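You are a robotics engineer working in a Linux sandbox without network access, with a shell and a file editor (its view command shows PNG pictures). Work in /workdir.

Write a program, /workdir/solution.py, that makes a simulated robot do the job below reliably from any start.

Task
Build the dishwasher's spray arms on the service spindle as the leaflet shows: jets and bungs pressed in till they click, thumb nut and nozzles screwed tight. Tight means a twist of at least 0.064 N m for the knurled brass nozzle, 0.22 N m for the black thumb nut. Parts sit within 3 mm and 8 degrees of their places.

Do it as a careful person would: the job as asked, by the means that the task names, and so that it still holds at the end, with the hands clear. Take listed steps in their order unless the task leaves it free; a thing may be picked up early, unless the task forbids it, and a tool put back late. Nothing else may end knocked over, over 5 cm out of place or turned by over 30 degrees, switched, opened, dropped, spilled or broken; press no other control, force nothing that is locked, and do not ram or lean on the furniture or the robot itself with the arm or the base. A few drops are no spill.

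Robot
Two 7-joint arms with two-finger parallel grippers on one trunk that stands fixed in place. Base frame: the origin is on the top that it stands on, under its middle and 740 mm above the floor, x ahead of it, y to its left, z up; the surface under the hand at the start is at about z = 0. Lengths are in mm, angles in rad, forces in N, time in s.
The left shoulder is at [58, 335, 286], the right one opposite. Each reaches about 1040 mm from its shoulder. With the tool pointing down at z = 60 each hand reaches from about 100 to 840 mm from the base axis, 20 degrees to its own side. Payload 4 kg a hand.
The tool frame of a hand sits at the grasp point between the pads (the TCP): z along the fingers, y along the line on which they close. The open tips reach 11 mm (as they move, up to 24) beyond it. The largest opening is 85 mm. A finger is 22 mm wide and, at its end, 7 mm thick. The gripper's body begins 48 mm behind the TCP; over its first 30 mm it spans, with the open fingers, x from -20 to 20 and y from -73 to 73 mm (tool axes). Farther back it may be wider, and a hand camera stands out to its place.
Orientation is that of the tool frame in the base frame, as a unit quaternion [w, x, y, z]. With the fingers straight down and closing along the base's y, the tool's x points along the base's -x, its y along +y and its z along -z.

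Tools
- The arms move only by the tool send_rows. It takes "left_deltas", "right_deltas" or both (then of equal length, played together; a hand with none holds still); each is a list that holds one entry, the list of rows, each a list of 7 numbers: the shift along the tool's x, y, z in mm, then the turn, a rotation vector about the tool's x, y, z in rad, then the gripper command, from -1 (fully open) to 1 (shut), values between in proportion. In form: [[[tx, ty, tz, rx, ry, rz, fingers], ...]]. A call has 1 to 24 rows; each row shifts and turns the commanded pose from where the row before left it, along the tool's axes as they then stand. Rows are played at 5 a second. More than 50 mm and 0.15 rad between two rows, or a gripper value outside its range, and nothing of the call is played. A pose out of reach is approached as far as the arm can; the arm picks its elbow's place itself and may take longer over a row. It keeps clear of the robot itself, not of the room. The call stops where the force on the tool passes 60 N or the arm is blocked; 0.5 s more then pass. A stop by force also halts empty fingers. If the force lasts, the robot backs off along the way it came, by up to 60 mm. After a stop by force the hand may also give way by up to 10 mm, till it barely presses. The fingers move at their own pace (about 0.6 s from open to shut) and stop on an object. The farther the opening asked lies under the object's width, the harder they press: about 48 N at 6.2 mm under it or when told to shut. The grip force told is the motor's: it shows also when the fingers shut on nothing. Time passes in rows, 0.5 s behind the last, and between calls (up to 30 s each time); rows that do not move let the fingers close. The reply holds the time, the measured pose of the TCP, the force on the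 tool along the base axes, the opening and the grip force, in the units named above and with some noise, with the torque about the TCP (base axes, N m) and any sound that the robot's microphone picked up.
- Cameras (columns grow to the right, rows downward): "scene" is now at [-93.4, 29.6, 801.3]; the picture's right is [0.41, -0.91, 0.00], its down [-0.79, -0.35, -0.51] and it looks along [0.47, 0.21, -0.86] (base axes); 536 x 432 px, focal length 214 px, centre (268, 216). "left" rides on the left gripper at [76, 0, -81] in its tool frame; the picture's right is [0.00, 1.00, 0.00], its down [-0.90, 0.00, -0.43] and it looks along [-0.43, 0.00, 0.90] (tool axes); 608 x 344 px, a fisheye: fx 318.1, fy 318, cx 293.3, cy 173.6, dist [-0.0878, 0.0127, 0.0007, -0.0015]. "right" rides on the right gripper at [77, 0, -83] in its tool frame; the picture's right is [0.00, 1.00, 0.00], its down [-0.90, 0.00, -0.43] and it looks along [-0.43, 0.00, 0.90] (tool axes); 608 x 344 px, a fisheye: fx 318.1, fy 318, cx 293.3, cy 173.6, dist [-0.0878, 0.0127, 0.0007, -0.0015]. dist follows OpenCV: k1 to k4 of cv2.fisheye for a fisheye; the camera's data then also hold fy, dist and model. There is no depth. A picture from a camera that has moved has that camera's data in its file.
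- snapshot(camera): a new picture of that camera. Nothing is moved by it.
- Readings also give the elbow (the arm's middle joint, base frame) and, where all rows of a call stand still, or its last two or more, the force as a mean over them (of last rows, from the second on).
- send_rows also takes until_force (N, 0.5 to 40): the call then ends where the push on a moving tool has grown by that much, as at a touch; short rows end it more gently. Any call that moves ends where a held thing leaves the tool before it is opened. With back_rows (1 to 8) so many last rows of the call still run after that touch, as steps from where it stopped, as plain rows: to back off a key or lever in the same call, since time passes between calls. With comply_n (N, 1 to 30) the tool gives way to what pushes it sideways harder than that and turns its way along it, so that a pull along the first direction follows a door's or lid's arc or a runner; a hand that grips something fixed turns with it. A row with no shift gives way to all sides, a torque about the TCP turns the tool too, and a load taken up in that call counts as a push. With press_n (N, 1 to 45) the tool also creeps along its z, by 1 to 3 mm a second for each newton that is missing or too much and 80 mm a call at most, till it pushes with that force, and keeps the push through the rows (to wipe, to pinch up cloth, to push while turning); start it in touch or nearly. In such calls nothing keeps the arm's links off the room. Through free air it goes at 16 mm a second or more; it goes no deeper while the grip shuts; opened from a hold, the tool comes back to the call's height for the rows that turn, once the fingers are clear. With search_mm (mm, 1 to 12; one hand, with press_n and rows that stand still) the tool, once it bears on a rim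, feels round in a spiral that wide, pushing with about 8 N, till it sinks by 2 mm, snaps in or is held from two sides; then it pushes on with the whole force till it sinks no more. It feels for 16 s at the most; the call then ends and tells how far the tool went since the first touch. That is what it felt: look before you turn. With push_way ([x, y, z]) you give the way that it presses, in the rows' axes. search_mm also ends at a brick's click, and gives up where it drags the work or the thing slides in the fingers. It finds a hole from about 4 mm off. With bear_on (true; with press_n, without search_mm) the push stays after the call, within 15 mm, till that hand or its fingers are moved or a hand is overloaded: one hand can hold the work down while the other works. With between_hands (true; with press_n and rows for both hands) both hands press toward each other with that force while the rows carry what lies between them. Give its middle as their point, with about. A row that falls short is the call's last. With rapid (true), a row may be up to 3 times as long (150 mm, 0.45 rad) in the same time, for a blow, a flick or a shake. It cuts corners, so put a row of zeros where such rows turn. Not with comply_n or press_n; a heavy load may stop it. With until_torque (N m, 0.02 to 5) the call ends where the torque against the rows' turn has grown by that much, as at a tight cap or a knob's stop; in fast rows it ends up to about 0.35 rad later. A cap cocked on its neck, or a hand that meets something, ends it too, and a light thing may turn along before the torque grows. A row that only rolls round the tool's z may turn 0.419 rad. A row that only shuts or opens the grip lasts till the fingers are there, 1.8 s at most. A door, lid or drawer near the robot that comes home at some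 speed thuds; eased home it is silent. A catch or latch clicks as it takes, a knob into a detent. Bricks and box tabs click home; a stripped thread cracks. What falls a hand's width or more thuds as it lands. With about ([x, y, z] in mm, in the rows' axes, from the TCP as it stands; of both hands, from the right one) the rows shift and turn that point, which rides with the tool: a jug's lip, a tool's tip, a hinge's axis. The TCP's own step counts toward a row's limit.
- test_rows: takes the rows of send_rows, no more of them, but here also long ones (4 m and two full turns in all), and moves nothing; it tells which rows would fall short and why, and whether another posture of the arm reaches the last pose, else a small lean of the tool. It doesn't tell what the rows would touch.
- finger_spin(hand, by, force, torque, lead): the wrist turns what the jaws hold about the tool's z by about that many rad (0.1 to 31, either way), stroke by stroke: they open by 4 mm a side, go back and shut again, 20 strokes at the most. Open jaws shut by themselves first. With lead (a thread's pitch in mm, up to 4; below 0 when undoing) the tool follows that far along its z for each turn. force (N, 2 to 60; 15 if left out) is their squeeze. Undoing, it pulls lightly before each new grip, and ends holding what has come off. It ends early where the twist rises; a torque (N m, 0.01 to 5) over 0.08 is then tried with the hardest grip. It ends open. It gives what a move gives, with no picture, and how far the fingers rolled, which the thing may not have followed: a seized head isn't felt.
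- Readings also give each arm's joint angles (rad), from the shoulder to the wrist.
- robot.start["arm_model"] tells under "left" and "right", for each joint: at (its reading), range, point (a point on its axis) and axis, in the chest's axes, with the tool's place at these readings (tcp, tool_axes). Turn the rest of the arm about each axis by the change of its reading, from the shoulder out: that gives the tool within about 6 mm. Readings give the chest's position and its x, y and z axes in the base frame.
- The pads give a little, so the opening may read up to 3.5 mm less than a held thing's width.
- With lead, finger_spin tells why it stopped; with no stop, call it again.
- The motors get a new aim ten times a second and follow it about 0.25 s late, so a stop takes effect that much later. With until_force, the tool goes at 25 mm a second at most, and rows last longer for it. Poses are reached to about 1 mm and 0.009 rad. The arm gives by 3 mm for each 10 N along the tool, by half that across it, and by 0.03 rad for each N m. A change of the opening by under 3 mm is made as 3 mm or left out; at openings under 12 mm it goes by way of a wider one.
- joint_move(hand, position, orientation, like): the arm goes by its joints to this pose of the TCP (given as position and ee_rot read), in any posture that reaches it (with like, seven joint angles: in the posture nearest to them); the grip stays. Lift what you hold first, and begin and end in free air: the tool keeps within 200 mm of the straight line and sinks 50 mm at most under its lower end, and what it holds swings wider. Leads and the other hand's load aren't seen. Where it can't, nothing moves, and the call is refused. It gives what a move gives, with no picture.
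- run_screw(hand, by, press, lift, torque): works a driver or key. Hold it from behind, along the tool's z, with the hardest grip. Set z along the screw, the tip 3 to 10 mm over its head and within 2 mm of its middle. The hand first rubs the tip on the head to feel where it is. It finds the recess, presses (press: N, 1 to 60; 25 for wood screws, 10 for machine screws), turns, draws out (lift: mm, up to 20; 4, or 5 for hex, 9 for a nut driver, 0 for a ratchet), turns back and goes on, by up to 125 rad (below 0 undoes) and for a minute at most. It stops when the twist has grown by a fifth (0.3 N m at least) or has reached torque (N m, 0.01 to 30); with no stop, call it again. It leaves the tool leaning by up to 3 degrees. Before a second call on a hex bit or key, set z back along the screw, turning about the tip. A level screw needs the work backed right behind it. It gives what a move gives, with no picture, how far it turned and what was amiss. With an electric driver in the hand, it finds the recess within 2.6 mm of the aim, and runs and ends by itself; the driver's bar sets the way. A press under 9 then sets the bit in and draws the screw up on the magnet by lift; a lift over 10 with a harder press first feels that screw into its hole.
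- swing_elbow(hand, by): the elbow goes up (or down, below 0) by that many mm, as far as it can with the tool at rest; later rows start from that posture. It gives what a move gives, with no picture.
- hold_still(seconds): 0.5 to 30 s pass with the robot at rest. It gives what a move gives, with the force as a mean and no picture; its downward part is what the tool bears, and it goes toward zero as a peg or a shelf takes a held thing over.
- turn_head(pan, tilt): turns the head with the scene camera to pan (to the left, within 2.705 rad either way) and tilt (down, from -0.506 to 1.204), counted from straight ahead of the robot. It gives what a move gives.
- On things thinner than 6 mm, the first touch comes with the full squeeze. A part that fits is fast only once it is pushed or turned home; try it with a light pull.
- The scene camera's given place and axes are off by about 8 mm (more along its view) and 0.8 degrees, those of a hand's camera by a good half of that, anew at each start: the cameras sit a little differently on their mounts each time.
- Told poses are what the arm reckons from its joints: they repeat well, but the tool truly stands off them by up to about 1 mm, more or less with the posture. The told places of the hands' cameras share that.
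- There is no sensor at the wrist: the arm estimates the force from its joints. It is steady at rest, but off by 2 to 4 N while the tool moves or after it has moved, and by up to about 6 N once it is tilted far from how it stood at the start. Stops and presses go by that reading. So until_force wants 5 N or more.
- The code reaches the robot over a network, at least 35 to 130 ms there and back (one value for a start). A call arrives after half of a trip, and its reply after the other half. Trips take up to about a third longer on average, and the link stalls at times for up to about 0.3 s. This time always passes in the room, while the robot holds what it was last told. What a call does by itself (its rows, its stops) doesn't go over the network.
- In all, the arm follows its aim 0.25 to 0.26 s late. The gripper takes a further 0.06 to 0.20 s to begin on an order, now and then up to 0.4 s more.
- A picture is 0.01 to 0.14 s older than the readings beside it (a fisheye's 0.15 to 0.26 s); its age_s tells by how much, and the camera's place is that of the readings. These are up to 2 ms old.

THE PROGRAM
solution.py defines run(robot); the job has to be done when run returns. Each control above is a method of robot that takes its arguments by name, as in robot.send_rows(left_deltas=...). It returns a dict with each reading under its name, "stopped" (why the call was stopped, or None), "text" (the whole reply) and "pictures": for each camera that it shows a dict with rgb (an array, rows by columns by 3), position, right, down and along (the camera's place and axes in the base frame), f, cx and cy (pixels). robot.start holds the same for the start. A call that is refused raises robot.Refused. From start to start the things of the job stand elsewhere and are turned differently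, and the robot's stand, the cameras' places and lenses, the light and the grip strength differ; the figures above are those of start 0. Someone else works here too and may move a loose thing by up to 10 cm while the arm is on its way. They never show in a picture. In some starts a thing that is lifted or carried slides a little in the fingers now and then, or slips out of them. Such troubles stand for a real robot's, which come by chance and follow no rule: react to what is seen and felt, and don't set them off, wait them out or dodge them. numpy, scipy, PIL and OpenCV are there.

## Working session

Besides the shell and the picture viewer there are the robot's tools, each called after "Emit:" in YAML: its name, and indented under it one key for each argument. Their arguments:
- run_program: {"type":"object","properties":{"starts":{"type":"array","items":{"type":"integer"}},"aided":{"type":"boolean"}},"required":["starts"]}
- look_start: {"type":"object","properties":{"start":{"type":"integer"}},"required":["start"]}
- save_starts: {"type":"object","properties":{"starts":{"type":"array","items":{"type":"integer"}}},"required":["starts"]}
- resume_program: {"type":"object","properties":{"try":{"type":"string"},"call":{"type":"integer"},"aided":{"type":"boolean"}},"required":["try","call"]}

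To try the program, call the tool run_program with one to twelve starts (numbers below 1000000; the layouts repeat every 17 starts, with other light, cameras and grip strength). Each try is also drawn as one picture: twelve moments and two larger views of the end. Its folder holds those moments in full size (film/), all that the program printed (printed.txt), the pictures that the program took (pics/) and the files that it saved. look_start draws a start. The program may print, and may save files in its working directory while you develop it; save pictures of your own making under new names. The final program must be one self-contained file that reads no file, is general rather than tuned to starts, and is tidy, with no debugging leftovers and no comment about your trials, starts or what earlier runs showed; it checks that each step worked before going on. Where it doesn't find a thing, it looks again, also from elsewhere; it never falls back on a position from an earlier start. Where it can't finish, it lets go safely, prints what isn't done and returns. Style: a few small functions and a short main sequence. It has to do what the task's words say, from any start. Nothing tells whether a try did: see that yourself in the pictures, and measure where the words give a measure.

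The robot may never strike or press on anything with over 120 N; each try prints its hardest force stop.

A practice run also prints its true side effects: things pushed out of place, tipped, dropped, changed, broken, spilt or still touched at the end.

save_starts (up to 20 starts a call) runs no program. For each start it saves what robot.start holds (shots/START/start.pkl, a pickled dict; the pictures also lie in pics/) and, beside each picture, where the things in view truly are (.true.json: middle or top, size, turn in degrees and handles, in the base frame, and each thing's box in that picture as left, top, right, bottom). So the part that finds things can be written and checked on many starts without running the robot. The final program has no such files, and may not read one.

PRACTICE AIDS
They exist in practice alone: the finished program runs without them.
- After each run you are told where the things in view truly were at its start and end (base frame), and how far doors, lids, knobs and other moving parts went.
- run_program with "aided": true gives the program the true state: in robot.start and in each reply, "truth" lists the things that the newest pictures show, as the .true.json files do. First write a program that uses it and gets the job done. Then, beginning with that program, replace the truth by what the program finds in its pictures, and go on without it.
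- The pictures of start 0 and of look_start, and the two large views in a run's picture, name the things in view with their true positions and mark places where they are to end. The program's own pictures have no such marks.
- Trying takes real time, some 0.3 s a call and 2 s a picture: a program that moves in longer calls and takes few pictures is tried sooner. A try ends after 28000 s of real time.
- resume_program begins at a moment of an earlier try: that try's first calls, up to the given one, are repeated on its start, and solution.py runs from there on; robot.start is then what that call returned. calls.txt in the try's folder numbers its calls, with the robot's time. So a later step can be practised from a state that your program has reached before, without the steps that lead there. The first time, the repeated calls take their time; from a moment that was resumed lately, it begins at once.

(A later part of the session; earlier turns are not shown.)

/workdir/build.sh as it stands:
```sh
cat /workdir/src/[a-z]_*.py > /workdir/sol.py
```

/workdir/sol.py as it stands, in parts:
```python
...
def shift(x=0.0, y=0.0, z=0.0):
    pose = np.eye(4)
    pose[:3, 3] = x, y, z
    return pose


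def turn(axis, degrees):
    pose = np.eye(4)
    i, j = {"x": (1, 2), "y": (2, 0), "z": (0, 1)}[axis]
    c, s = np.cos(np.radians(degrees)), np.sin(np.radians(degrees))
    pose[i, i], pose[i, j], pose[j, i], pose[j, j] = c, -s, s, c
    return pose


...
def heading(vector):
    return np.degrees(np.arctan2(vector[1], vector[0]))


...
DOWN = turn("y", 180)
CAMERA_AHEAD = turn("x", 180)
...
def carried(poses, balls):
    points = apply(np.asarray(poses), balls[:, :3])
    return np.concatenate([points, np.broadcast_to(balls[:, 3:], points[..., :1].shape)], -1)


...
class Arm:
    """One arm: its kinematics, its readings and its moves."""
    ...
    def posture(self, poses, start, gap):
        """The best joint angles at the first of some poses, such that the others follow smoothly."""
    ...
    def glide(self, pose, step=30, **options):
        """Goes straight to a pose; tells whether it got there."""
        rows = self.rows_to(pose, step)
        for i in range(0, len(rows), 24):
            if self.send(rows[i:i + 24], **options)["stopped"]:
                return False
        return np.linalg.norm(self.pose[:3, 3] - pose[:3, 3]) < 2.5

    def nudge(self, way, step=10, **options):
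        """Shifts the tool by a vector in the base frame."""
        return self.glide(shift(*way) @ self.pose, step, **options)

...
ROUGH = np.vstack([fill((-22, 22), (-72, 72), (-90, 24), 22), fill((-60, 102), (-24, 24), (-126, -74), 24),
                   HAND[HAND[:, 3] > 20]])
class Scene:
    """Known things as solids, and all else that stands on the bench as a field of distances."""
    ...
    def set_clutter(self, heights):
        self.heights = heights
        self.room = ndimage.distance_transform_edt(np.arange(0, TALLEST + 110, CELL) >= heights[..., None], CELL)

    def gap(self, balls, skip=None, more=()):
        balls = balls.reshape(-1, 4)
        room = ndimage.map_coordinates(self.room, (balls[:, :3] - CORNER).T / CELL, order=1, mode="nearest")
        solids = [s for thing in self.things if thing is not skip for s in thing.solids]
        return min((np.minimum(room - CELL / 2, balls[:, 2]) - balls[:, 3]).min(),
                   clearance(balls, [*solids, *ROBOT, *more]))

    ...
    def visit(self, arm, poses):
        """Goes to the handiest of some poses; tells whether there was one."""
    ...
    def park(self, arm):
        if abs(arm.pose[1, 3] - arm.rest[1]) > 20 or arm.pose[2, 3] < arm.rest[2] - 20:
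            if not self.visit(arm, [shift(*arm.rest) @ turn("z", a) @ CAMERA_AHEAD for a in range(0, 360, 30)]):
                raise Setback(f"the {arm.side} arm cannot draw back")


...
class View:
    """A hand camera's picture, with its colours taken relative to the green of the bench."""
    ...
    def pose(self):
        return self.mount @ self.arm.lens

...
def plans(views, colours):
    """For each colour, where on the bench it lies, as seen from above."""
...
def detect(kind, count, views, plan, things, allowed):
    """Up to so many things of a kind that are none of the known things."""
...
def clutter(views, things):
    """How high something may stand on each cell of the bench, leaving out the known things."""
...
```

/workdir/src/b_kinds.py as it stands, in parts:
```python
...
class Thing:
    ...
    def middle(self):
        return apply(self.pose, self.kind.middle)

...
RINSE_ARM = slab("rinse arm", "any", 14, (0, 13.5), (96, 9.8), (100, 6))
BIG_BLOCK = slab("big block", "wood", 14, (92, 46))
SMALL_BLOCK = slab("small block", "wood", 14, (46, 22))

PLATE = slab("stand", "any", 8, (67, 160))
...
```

View /workdir/tmp/m.png

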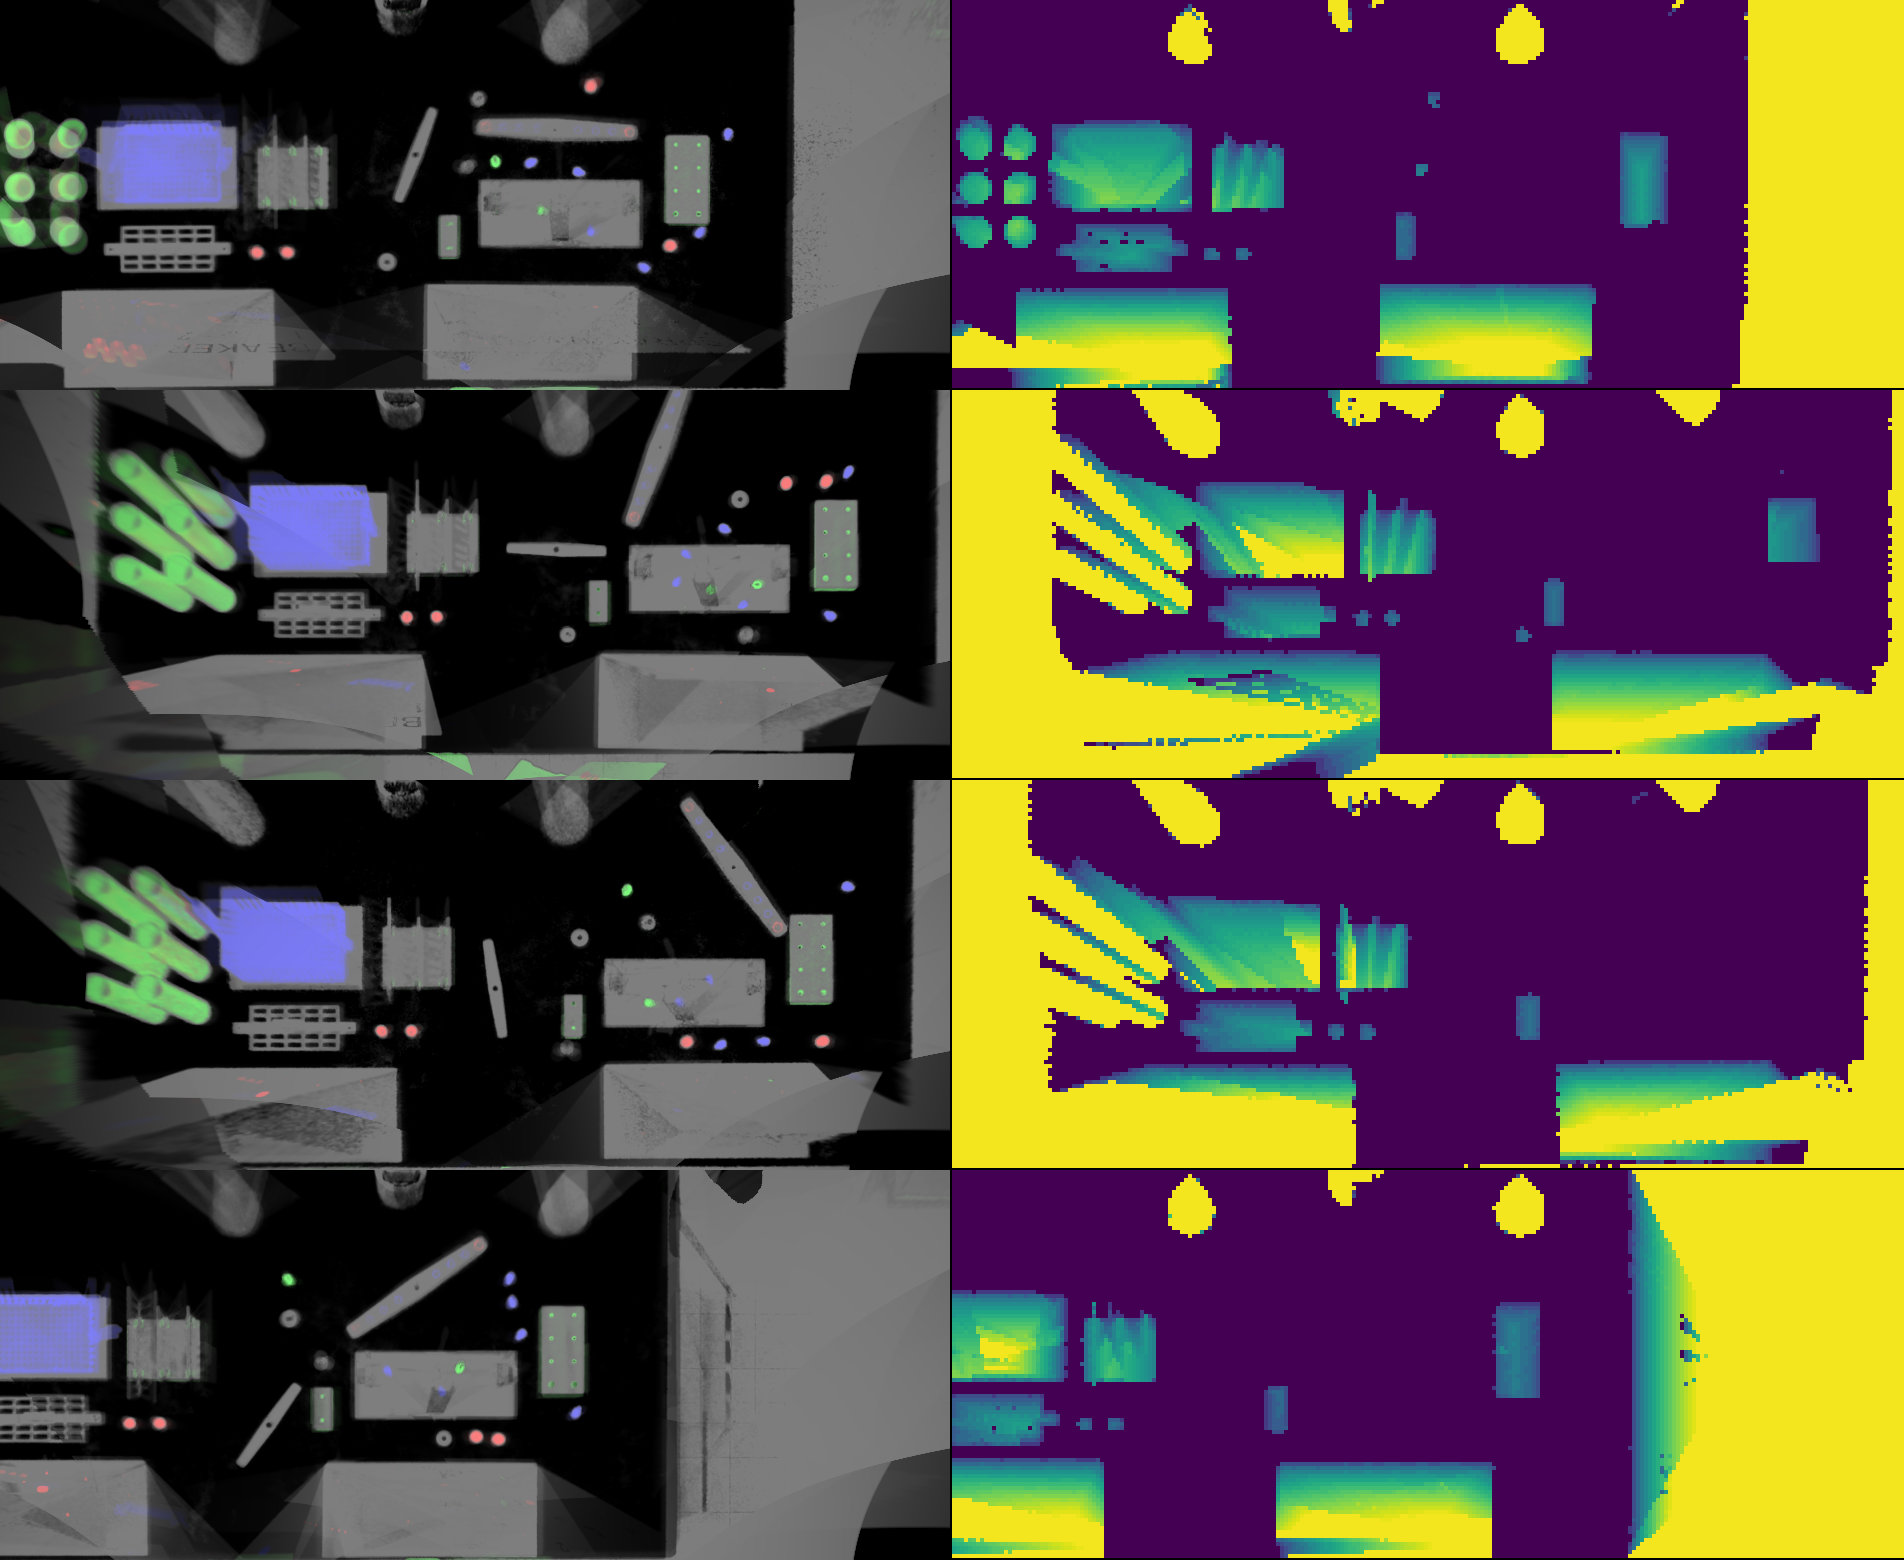

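```bash
cd /workdir; sed -i 's/14, (92, 46))/14, (89, 43))/; s/14, (46, 22))/14, (44, 20))/' src/b_kinds.py; sh build.sh; cp sol.py core3.py
cat > solution.py <<'E'
import sys,time,pickle; sys.path.insert(0,'/workdir')
from core3 import *
np.set_printoptions(precision=2,suppress=True,linewidth=150)
def run(robot):
    arms=[Arm(robot,'left'),Arm(robot,'right')]; sc=Scene(arms); out=[]; V=[]; T={}
    def look(A,tag):
        time.sleep(.3); o=robot.snapshot(camera=A.side)
        out.append(dict(side=A.side,pic=o['pictures'][A.side],pose=A.pose,w=A.opening,truth=o.get('truth'),tag=tag)); V.append(View(A,o['pictures'][A.side]))
        for t in o['truth']: T[(t['name'],*t['centre'])]=t
    for A in arms:
        if A.pose[2,3]<325: A.nudge([0,0,330-A.pose[2,3]],40)
    sc.park(arms[1]); st=None; rng=np.random.default_rng(1)
    for A in arms:
        s=np.sign(A.shoulder[1])
        if st and np.linalg.norm(st.middle[:2]-A.shoulder[:2])>800: continue
        for x,y,a in [(340,380,0),(300,700,45),(560,640,30),(640,330,0),(580,40,-20),(330,60,-45)]:
            if st and abs(y*s-st.middle[1])>600: continue
            if sc.visit(A,[shift(x,y*s,330)@turn('z',a*s)@CAMERA_AHEAD]): look(A,'survey')
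        if not st:
            st=detect(PLATE,1,V,plans(V,['any'])['any'],[],lambda x,y:True)[0]; st.loose=False; st.pose=st.pose@turn('z',180*(st.pose[0,0]<0)); sc.things.append(st)
        sc.set_clutter(clutter(V,sc.things))
        out_=heading(st.middle-A.shoulder)
        for a,z in ((135,190),(45,230),(-45,190),(-135,230)):
            ok=sc.visit(A,[shift(*st.middle[:2],z)@turn('z',out_+a)@turn('y',t)@shift(d)@CAMERA_AHEAD for t,d in((0,45),(-15,45),(15,45),(0,-20))][:4])
            print(A.side,a,ok,A.reply['time'],A.pose[:3,3])
            if ok: look(A,'cal')
        for t in list(T.values()):
            c=np.array(t['centre'])
            if any(k in t['name'] for k in('jet','bung','nozzle','nut','ring','sleeve',' arm')) and 'leaf' not in t['name'] and (c[1]>0)==(s>0) and c[0]<600:
                tilt=rng.choice([0,20,30]); a0=rng.uniform(0,360)
                for a in a0+np.arange(0,360,45):
                    G=shift(*c[:2],c[2])@turn('z',a)@turn('y',tilt)@DOWN@shift(z=-22)
                    if sc.gap(carried(shift(z=45)@G,ROUGH))>5 and A.posture([shift(z=150)@G,shift(z=45)@G],A.joints,sc.gap)[0] is not None: break
                else: continue
                try:
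                    if sc.visit(A,[shift(z=150)@G]):
                        look(A,'top '+t['name']); out[-1]['t']=t
                        A.glide(shift(z=45)@G,40); look(A,'hover '+t['name']); out[-1]['t']=t; A.nudge([0,0,130],45)
                except Setback as e: print(e)
        sc.park(A)
    pickle.dump(out,open('views.pkl','wb'))
E
```

```text
(no output)
```

Emit:
run_program:
  starts: [17,18,20,21,23,26,28,32]
  aided: true

```text
start 17: the program ran to its end; ended at 225 s after 90 calls; force stops 0; side effects: none; picture: runs/023_start17/film.png
truly, at the start (base frame, mm): bearing ring middle [505.0, -30.0, 5.0], turned 156.0 degrees; grey wash arm middle [245.0, 311.0, 11.0], turned -92.0 degrees; spacer sleeve middle [319.0, 129.0, 15.0], turned 95.0 degrees; steel rinse arm middle [293.0, 27.0, 7.0], turned -21.0 degrees; blue jet middle [306.0, 262.0, 8.0], turned 116.0 degrees; blue jet middle [325.0, 358.0, 8.0], turned 77.0 degrees; blue jet middle [249.0, 657.0, 8.0], turned -9.0 degrees; blue jet middle [515.0, 487.0, 8.0], turned -127.0 degrees; blue jet middle [445.0, 602.0, 8.0], turned 141.0 degrees; blue jet middle [444.0, 381.0, 16.0], turned -174.0 degrees; red bung middle [473.0, 541.0, 11.0], turned -35.0 degrees; red bung middle [156.0, 381.0, 11.0], turned 125.0 degrees; knurled brass nozzle middle [304.0, 189.0, 10.0], turned 9.0 degrees; knurled brass nozzle middle [406.0, 280.0, 18.0], turned -176.0 degrees; black thumb nut middle [182.0, 153.0, 9.0], turned -86.0 degrees; short divider middle [335.0, -168.0, 36.0], turned 0.0 degrees
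truly, at the end (base frame, mm): bearing ring middle [505.0, -30.0, 5.0], turned 156.0 degrees; grey wash arm middle [245.0, 311.0, 11.0], turned -92.0 degrees; spacer sleeve middle [319.0, 129.0, 15.0], turned 95.0 degrees; steel rinse arm middle [293.0, 27.0, 7.0], turned -21.0 degrees; blue jet middle [306.0, 262.0, 8.0], turned 116.0 degrees; blue jet middle [325.0, 358.0, 8.0], turned 77.0 degrees; blue jet middle [249.0, 657.0, 8.0], turned -9.0 degrees; blue jet middle [515.0, 487.0, 8.0], turned -127.0 degrees; blue jet middle [445.0, 602.0, 8.0], turned 141.0 degrees; blue jet middle [444.0, 381.0, 16.0], turned -174.0 degrees; red bung middle [473.0, 541.0, 11.0], turned -35.0 degrees; red bung middle [156.0, 381.0, 11.0], turned 125.0 degrees; knurled brass nozzle middle [304.0, 189.0, 10.0], turned 9.0 degrees; knurled brass nozzle middle [406.0, 280.0, 18.0], turned -176.0 degrees; black thumb nut middle [182.0, 153.0, 9.0], turned -86.0 degrees; orange beaker middle [262.0, -675.0, 40.0], turned 0.0 degrees
left 135 True 40.4 [378.1 356.6 190.1]
left 45 True 45.2 [440.5 353.1 241.3]
left -45 True 50.8 [438.9 291.8 178.2]
left -135 True 55.9 [378.1 293.6 217.9]
right 135 True 194.8 [366.9 310.8 177.9]
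right 45 False 194.8 [366.9 310.8 177.9]
right -45 False 194.8 [366.9 310.8 177.9]
right -135 True 208.6 [421.4 281.9 217.9]

start 18: the program ran to its end; ended at 210 s after 97 calls; force stops 0; side effects: none; picture: runs/023_start18/film.png
truly, at the start (base frame, mm): bearing ring middle [395.0, -112.0, 5.0], turned -52.0 degrees; grey wash arm middle [210.0, 134.0, 11.0], turned -86.0 degrees; spacer sleeve middle [279.0, 108.0, 15.0], turned 171.0 degrees; steel rinse arm middle [311.0, -192.0, 7.0], turned 90.0 degrees; blue jet middle [302.0, 234.0, 8.0], turned 123.0 degrees; blue jet middle [273.0, 544.0, 8.0], turned 40.0 degrees; blue jet middle [418.0, 278.0, 16.0], turned -94.0 degrees; blue jet middle [295.0, 331.0, 8.0], turned -122.0 degrees; blue jet middle [441.0, 207.0, 16.0], turned 14.0 degrees; blue jet middle [425.0, 99.0, 16.0], turned 98.0 degrees; red bung middle [384.0, 547.0, 11.0], turned -129.0 degrees; red bung middle [190.0, 375.0, 11.0], turned 110.0 degrees; knurled brass nozzle middle [422.0, -26.0, 9.0], turned 105.0 degrees; knurled brass nozzle middle [386.0, -223.0, 10.0], turned 164.0 degrees; black thumb nut middle [317.0, -42.0, 9.0], turned 148.0 degrees; spray arm leaflet middle [632.0, 286.0, 133.0], turned -82.0 degrees
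truly, at the end (base frame, mm): bearing ring middle [395.0, -112.0, 5.0], turned -52.0 degrees; grey wash arm middle [210.0, 134.0, 11.0], turned -86.0 degrees; spacer sleeve middle [279.0, 108.0, 15.0], turned 171.0 degrees; steel rinse arm middle [311.0, -192.0, 7.0], turned 90.0 degrees; blue jet middle [273.0, 544.0, 8.0], turned 40.0 degrees; blue jet middle [295.0, 331.0, 8.0], turned -122.0 degrees; red bung middle [384.0, 547.0, 11.0], turned -129.0 degrees; red bung middle [190.0, 375.0, 11.0], turned 110.0 degrees; knurled brass nozzle middle [422.0, -26.0, 9.0], turned 105.0 degrees; knurled brass nozzle middle [386.0, -223.0, 10.0], turned 164.0 degrees; black thumb nut middle [317.0, -42.0, 9.0], turned 148.0 degrees; orange beaker middle [262.0, -825.0, 40.0], turned 0.0 degrees; small blue beaker rack middle [312.0, -620.0, 57.0], turned -90.0 degrees; orange beaker middle [350.0, -825.0, 40.0], turned 0.0 degrees; orange beaker middle [262.0, -913.0, 40.0], turned 0.0 degrees; orange beaker middle [438.0, -825.0, 40.0], turned 0.0 degrees
left 135 True 34.7 [391.2 207.  178.5]
left 45 True 38.6 [386.6 159.  229.8]
left -45 True 43.6 [420.  125.3 178.2]
left -135 True 48.6 [364.4 151.7 218.2]
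right 135 True 142.4 [362.7 158.4 178.2]
right 45 True 147.1 [409.2 146.2 229.8]
right -45 True 152.6 [449.7 173.5 190. ]
right -135 True 157.6 [413.  123.4 218.5]

start 20: the program ran to its end; ended at 217 s after 97 calls; force stops 0; side effects: none; picture: runs/023_start20/film.png
truly, at the start (base frame, mm): bearing ring middle [253.0, -77.0, 5.0], turned 86.0 degrees; grey wash arm middle [170.0, 116.0, 11.0], turned -60.0 degrees; spacer sleeve middle [361.0, -279.0, 15.0], turned -112.0 degrees; steel rinse arm middle [472.0, -316.0, 7.0], turned 97.0 degrees; blue jet middle [465.0, 385.0, 8.0], turned 125.0 degrees; blue jet middle [474.0, 303.0, 8.0], turned -59.0 degrees; blue jet middle [515.0, 150.0, 8.0], turned -138.0 degrees; blue jet middle [233.0, 303.0, 8.0], turned 123.0 degrees; blue jet middle [425.0, 14.0, 16.0], turned 69.0 degrees; blue jet middle [497.0, 197.0, 8.0], turned -4.0 degrees; red bung middle [157.0, 351.0, 11.0], turned -125.0 degrees; red bung middle [356.0, 425.0, 11.0], turned 132.0 degrees; knurled brass nozzle middle [242.0, -196.0, 10.0], turned 41.0 degrees; knurled brass nozzle middle [403.0, -173.0, 9.0], turned 178.0 degrees; black thumb nut middle [206.0, -290.0, 9.0], turned 156.0 degrees; spray arm leaflet middle [627.0, 181.0, 133.0], turned -89.0 degrees
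truly, at the end (base frame, mm): bearing ring middle [253.0, -77.0, 5.0], turned 86.0 degrees; grey wash arm middle [170.0, 116.0, 11.0], turned -60.0 degrees; spacer sleeve middle [361.0, -279.0, 15.0], turned -112.0 degrees; steel rinse arm middle [472.0, -316.0, 7.0], turned 97.0 degrees; red bung middle [157.0, 351.0, 11.0], turned -125.0 degrees; red bung middle [356.0, 425.0, 11.0], turned 132.0 degrees; knurled brass nozzle middle [242.0, -196.0, 10.0], turned 41.0 degrees; knurled brass nozzle middle [403.0, -173.0, 9.0], turned 178.0 degrees; black thumb nut middle [206.0, -290.0, 9.0], turned 156.0 degrees; small blue beaker rack middle [312.0, -720.0, 57.0], turned -90.0 degrees; long divider middle [335.0, -522.0, 36.0], turned 0.0 degrees; orange beaker middle [262.0, -925.0, 40.0], turned 0.0 degrees; orange beaker middle [350.0, -925.0, 40.0], turned 0.0 degrees; short divider middle [335.0, -470.0, 36.0], turned 0.0 degrees; hold-down grid middle [475.0, -720.0, 14.0], turned -90.0 degrees; orange beaker middle [438.0, -925.0, 40.0], turned 0.0 degrees
left 135 True 36.8 [400.8 111.  178.4]
left 45 True 41.0 [387.5  65.1 230.2]
left -45 True 46.2 [412.7  25.1 178.2]
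left -135 True 51.3 [364.4  61.7 218.7]
right 135 True 152.8 [364.   65.  178.5]
right 45 True 157.5 [408.6  47.8 230.2]
right -45 True 162.8 [450.5  70.7 177.7]
right -135 True 168.7 [410.1  23.  230. ]

start 21: the program ran to its end; ended at 222 s after 95 calls; force stops 0; side effects: none; picture: runs/023_start21/film.png
truly, at the start (base frame, mm): bearing ring middle [135.0, 34.0, 5.0], turned 47.0 degrees; grey wash arm middle [150.0, 137.0, 11.0], turned 7.0 degrees; spacer sleeve middle [482.0, -356.0, 15.0], turned 115.0 degrees; steel rinse arm middle [221.0, -163.0, 7.0], turned -83.0 degrees; blue jet middle [362.0, 226.0, 16.0], turned 127.0 degrees; blue jet middle [371.0, 119.0, 16.0], turned 81.0 degrees; blue jet middle [308.0, 440.0, 8.0], turned -71.0 degrees; blue jet middle [239.0, 218.0, 8.0], turned -103.0 degrees; blue jet middle [164.0, 251.0, 8.0], turned -78.0 degrees; blue jet middle [264.0, 59.0, 8.0], turned 76.0 degrees; red bung middle [355.0, 382.0, 11.0], turned 147.0 degrees; red bung middle [225.0, 375.0, 10.0], turned -105.0 degrees; knurled brass nozzle middle [518.0, 158.0, 10.0], turned 178.0 degrees; knurled brass nozzle middle [313.0, -34.0, 10.0], turned -137.0 degrees; black thumb nut middle [156.0, -91.0, 9.0], turned 170.0 degrees; spray arm leaflet middle [653.0, 56.0, 133.0], turned -91.0 degrees
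truly, at the end (base frame, mm): bearing ring middle [135.0, 34.0, 5.0], turned 47.0 degrees; grey wash arm middle [150.0, 137.0, 11.0], turned 7.0 degrees; spacer sleeve middle [482.0, -356.0, 15.0], turned 115.0 degrees; steel rinse arm middle [221.0, -163.0, 7.0], turned -83.0 degrees; blue jet middle [371.0, 119.0, 16.0], turned 81.0 degrees; blue jet middle [264.0, 59.0, 8.0], turned 76.0 degrees; red bung middle [225.0, 375.0, 10.0], turned -105.0 degrees; knurled brass nozzle middle [518.0, 158.0, 10.0], turned 178.0 degrees; knurled brass nozzle middle [313.0, -34.0, 10.0], turned -137.0 degrees; black thumb nut middle [156.0, -91.0, 9.0], turned 170.0 degrees; small blue beaker rack middle [312.0, -720.0, 57.0], turned -90.0 degrees; long divider middle [335.0, -522.0, 36.0], turned 0.0 degrees; orange beaker middle [262.0, -925.0, 40.0], turned 0.0 degrees; orange beaker middle [350.0, -925.0, 40.0], turned 0.0 degrees; short divider middle [335.0, -470.0, 36.0], turned 0.0 degrees; hold-down grid middle [475.0, -720.0, 14.0], turned -90.0 degrees
left 135 True 38.9 [402.9 112.2 178.4]
left 45 True 43.0 [389.6  66.7 230. ]
left -45 True 48.1 [415.9  26.3 178.2]
left -135 True 53.2 [366.2  62.7 218. ]
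right 135 True 156.0 [366.3  66.2 178.1]
right 45 True 160.6 [411.   49.4 229.7]
right -45 True 165.9 [452.6  72.2 178. ]
right -135 True 171.8 [412.6  24.  230.3]

start 23: the program ran to its end; ended at 234 s after 90 calls; force stops 0; side effects: none; picture: runs/023_start23/film.png
truly, at the start (base frame, mm): bearing ring middle [198.0, 680.0, 5.0], turned -49.0 degrees; grey wash arm middle [102.0, 517.0, 11.0], turned 159.0 degrees; spacer sleeve middle [473.0, 692.0, 15.0], turned -57.0 degrees; steel rinse arm middle [300.0, 311.0, 7.0], turned -92.0 degrees; blue jet middle [145.0, 900.0, 8.0], turned -29.0 degrees; blue jet middle [413.0, 685.0, 16.0], turned -60.0 degrees; blue jet middle [366.0, 554.0, 16.0], turned 152.0 degrees; blue jet middle [313.0, 573.0, 16.0], turned 49.0 degrees; blue jet middle [431.0, 863.0, 8.0], turned -128.0 degrees; blue jet middle [258.0, 651.0, 8.0], turned 65.0 degrees; red bung middle [166.0, 854.0, 11.0], turned 66.0 degrees; red bung middle [169.0, 774.0, 11.0], turned -9.0 degrees; knurled brass nozzle middle [381.0, 621.0, 18.0], turned 2.0 degrees; knurled brass nozzle middle [372.0, 714.0, 18.0], turned 94.0 degrees; black thumb nut middle [472.0, 333.0, 9.0], turned 10.0 degrees; long divider middle [285.0, 28.0, 36.0], turned 0.0 degrees
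truly, at the end (base frame, mm): grey wash arm middle [102.0, 517.0, 11.0], turned 159.0 degrees; spacer sleeve middle [473.0, 692.0, 15.0], turned -57.0 degrees; steel rinse arm middle [300.0, 311.0, 7.0], turned -92.0 degrees; blue jet middle [413.0, 685.0, 16.0], turned -60.0 degrees; blue jet middle [366.0, 554.0, 16.0], turned 152.0 degrees; red bung middle [166.0, 854.0, 11.0], turned 66.0 degrees; knurled brass nozzle middle [381.0, 621.0, 18.0], turned 2.0 degrees; knurled brass nozzle middle [372.0, 714.0, 18.0], turned 94.0 degrees; black thumb nut middle [472.0, 333.0, 9.0], turned 10.0 degrees; orange beaker middle [212.0, -463.0, 40.0], turned 0.0 degrees; orange beaker middle [300.0, -463.0, 40.0], turned 0.0 degrees; orange beaker middle [388.0, -463.0, 40.0], turned 0.0 degrees; orange beaker middle [212.0, -375.0, 40.0], turned 0.0 degrees; orange beaker middle [300.0, -375.0, 40.0], turned 0.0 degrees
left 135 True 35.5 [317.3 621.4 201.4]
left 45 True 40.4 [361.6 663.8 241.9]
left -45 True 46.0 [404.4 620.1 178.4]
left -135 True 51.0 [359.7 577.2 218.6]

start 26: the program ran to its end; ended at 207 s after 88 calls; force stops 0; side effects: none; picture: runs/023_start26/film.png
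truly, at the start (base frame, mm): bearing ring middle [297.0, 358.0, 5.0], turned -149.0 degrees; grey wash arm middle [161.0, 671.0, 11.0], turned -144.0 degrees; spacer sleeve middle [526.0, 332.0, 15.0], turned -143.0 degrees; steel rinse arm middle [400.0, 188.0, 7.0], turned 9.0 degrees; blue jet middle [505.0, 729.0, 8.0], turned -96.0 degrees; blue jet middle [194.0, 901.0, 8.0], turned 72.0 degrees; blue jet middle [385.0, 622.0, 16.0], turned 31.0 degrees; blue jet middle [514.0, 641.0, 8.0], turned -65.0 degrees; blue jet middle [578.0, 914.0, 8.0], turned 128.0 degrees; blue jet middle [429.0, 559.0, 16.0], turned 23.0 degrees; red bung middle [507.0, 574.0, 11.0], turned -150.0 degrees; red bung middle [507.0, 845.0, 11.0], turned 97.0 degrees; knurled brass nozzle middle [202.0, 452.0, 10.0], turned 146.0 degrees; knurled brass nozzle middle [430.0, 498.0, 18.0], turned -109.0 degrees; black thumb nut middle [269.0, 496.0, 9.0], turned -50.0 degrees; short divider middle [335.0, 30.0, 36.0], turned 0.0 degrees
truly, at the end (base frame, mm): bearing ring middle [297.0, 358.0, 5.0], turned -149.0 degrees; grey wash arm middle [161.0, 671.0, 11.0], turned -144.0 degrees; spacer sleeve middle [582.0, 285.0, 15.0], turned -144.0 degrees; steel rinse arm middle [400.0, 188.0, 7.0], turned 9.0 degrees; blue jet middle [194.0, 901.0, 8.0], turned 72.0 degrees; blue jet middle [385.0, 622.0, 16.0], turned 31.0 degrees; blue jet middle [429.0, 559.0, 16.0], turned 23.0 degrees; knurled brass nozzle middle [202.0, 452.0, 10.0], turned 146.0 degrees; knurled brass nozzle middle [430.0, 498.0, 18.0], turned -109.0 degrees; black thumb nut middle [269.0, 496.0, 9.0], turned -50.0 degrees; orange beaker middle [262.0, -513.0, 40.0], turned 0.0 degrees; orange beaker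 middle [350.0, -513.0, 40.0], turned 0.0 degrees; orange beaker middle [438.0, -513.0, 40.0], turned 0.0 degrees; orange beaker middle [262.0, -425.0, 40.0], turned 0.0 degrees; orange beaker middle [350.0, -425.0, 40.0], turned 0.0 degrees; orange beaker middle [438.0, -425.0, 40.0], turned 0.0 degrees
left 135 True 38.4 [431.2 571.1 190.2]
left 45 True 43.6 [407.9 554.6 229.9]
left -45 True 48.8 [453.9 566.4 177.7]
left -135 True 53.9 [403.6 530.6 218.5]

start 28: the program ran to its end; ended at 217 s after 98 calls; force stops 0; side effects: none; picture: runs/023_start28/film.png
truly, at the start (base frame, mm): bearing ring middle [273.0, -221.0, 5.0], turned 125.0 degrees; grey wash arm middle [216.0, 33.0, 11.0], turned 124.0 degrees; spacer sleeve middle [365.0, -152.0, 15.0], turned 20.0 degrees; steel rinse arm middle [488.0, -262.0, 7.0], turned -36.0 degrees; blue jet middle [195.0, 219.0, 8.0], turned -22.0 degrees; blue jet middle [241.0, 225.0, 8.0], turned -170.0 degrees; blue jet middle [464.0, 354.0, 8.0], turned -125.0 degrees; blue jet middle [309.0, 241.0, 8.0], turned -43.0 degrees; blue jet middle [422.0, 82.0, 16.0], turned -158.0 degrees; blue jet middle [383.0, -24.0, 16.0], turned 37.0 degrees; red bung middle [518.0, 196.0, 11.0], turned -175.0 degrees; red bung middle [513.0, 151.0, 11.0], turned 83.0 degrees; knurled brass nozzle middle [376.0, 118.0, 18.0], turned -22.0 degrees; knurled brass nozzle middle [195.0, -225.0, 10.0], turned 37.0 degrees; black thumb nut middle [517.0, 87.0, 9.0], turned 134.0 degrees; spray arm leaflet middle [659.0, 62.0, 133.0], turned -90.0 degrees
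truly, at the end (base frame, mm): bearing ring middle [273.0, -221.0, 5.0], turned 125.0 degrees; grey wash arm middle [216.0, 33.0, 11.0], turned 124.0 degrees; spacer sleeve middle [292.0, -161.0, 15.0], turned 20.0 degrees; steel rinse arm middle [488.0, -262.0, 7.0], turned -36.0 degrees; blue jet middle [195.0, 219.0, 8.0], turned -22.0 degrees; blue jet middle [241.0, 225.0, 8.0], turned -170.0 degrees; blue jet middle [383.0, -24.0, 16.0], turned 37.0 degrees; red bung middle [518.0, 196.0, 11.0], turned -175.0 degrees; red bung middle [513.0, 151.0, 11.0], turned 83.0 degrees; knurled brass nozzle middle [376.0, 118.0, 18.0], turned -22.0 degrees; knurled brass nozzle middle [195.0, -225.0, 10.0], turned 37.0 degrees; black thumb nut middle [517.0, 87.0, 9.0], turned 134.0 degrees; small blue beaker rack middle [312.0, -720.0, 57.0], turned -90.0 degrees; long divider middle [335.0, -522.0, 36.0], turned 0.0 degrees; orange beaker middle [262.0, -925.0, 40.0], turned 0.0 degrees; orange beaker middle [350.0, -925.0, 40.0], turned 0.0 degrees
left 135 True 35.8 [402.  118.  178.3]
left 45 True 39.9 [388.3  72.  230.2]
left -45 True 45.0 [415.1  32.3 178.2]
left -135 True 50.1 [365.5  68.7 218. ]
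right 135 True 171.5 [365.3  72.5 178.4]
right 45 True 176.1 [409.7  55.4 229.8]
right -45 True 181.4 [451.6  78.6 178.2]
right -135 True 187.3 [411.3  30.6 229.9]

start 32: the program ran to its end; ended at 207 s after 86 calls; force stops 0; side effects: none; picture: runs/023_start32/film.png
truly, at the start (base frame, mm): bearing ring middle [244.0, 167.0, 5.0], turned 44.0 degrees; grey wash arm middle [255.0, 370.0, 11.0], turned -90.0 degrees; spacer sleeve middle [199.0, 242.0, 15.0], turned 70.0 degrees; steel rinse arm middle [479.0, -21.0, 7.0], turned 25.0 degrees; blue jet middle [183.0, 468.0, 8.0], turned -60.0 degrees; blue jet middle [437.0, 458.0, 16.0], turned 65.0 degrees; blue jet middle [452.0, 571.0, 8.0], turned 43.0 degrees; blue jet middle [148.0, 512.0, 8.0], turned 78.0 degrees; blue jet middle [540.0, 649.0, 8.0], turned -179.0 degrees; blue jet middle [334.0, 482.0, 10.0], turned -153.0 degrees; red bung middle [523.0, 398.0, 11.0], turned -29.0 degrees; red bung middle [171.0, 380.0, 11.0], turned 82.0 degrees; knurled brass nozzle middle [159.0, 288.0, 10.0], turned 38.0 degrees; knurled brass nozzle middle [506.0, 290.0, 10.0], turned -129.0 degrees; black thumb nut middle [372.0, 114.0, 9.0], turned 178.0 degrees; short divider middle [335.0, -118.0, 36.0], turned 0.0 degrees
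truly, at the end (base frame, mm): bearing ring middle [244.0, 167.0, 5.0], turned 44.0 degrees; grey wash arm middle [255.0, 370.0, 11.0], turned -90.0 degrees; spacer sleeve middle [199.0, 242.0, 15.0], turned 70.0 degrees; steel rinse arm middle [479.0, -21.0, 7.0], turned 25.0 degrees; knurled brass nozzle middle [506.0, 290.0, 10.0], turned -129.0 degrees; black thumb nut middle [372.0, 114.0, 9.0], turned 178.0 degrees; orange beaker middle [262.0, -713.0, 40.0], turned 0.0 degrees; orange beaker middle [262.0, -625.0, 40.0], turned 0.0 degrees; orange beaker middle [350.0, -713.0, 40.0], turned 0.0 degrees; orange beaker middle [350.0, -625.0, 40.0], turned 0.0 degrees; orange beaker middle [438.0, -713.0, 40.0], turned 0.0 degrees; orange beaker middle [438.0, -625.0, 40.0], turned 0.0 degrees; small blue beaker rack middle [312.0, -420.0, 57.0], turned -90.0 degrees
left 135 True 39.5 [372.8 403.6 190.2]
left 45 True 44.3 [435.3 410.1 242. ]
left -45 True 49.9 [442.7 349.8 178.1]
left -135 True 54.9 [382.  341.2 218.3]
right 135 False 190.2 [329.6 -59.7 330.2]
right 45 False 190.2 [329.6 -59.7 330.2]
right -45 False 190.2 [329.6 -59.7 330.2]
right -135 False 190.2 [329.6 -59.7 330.2]
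```

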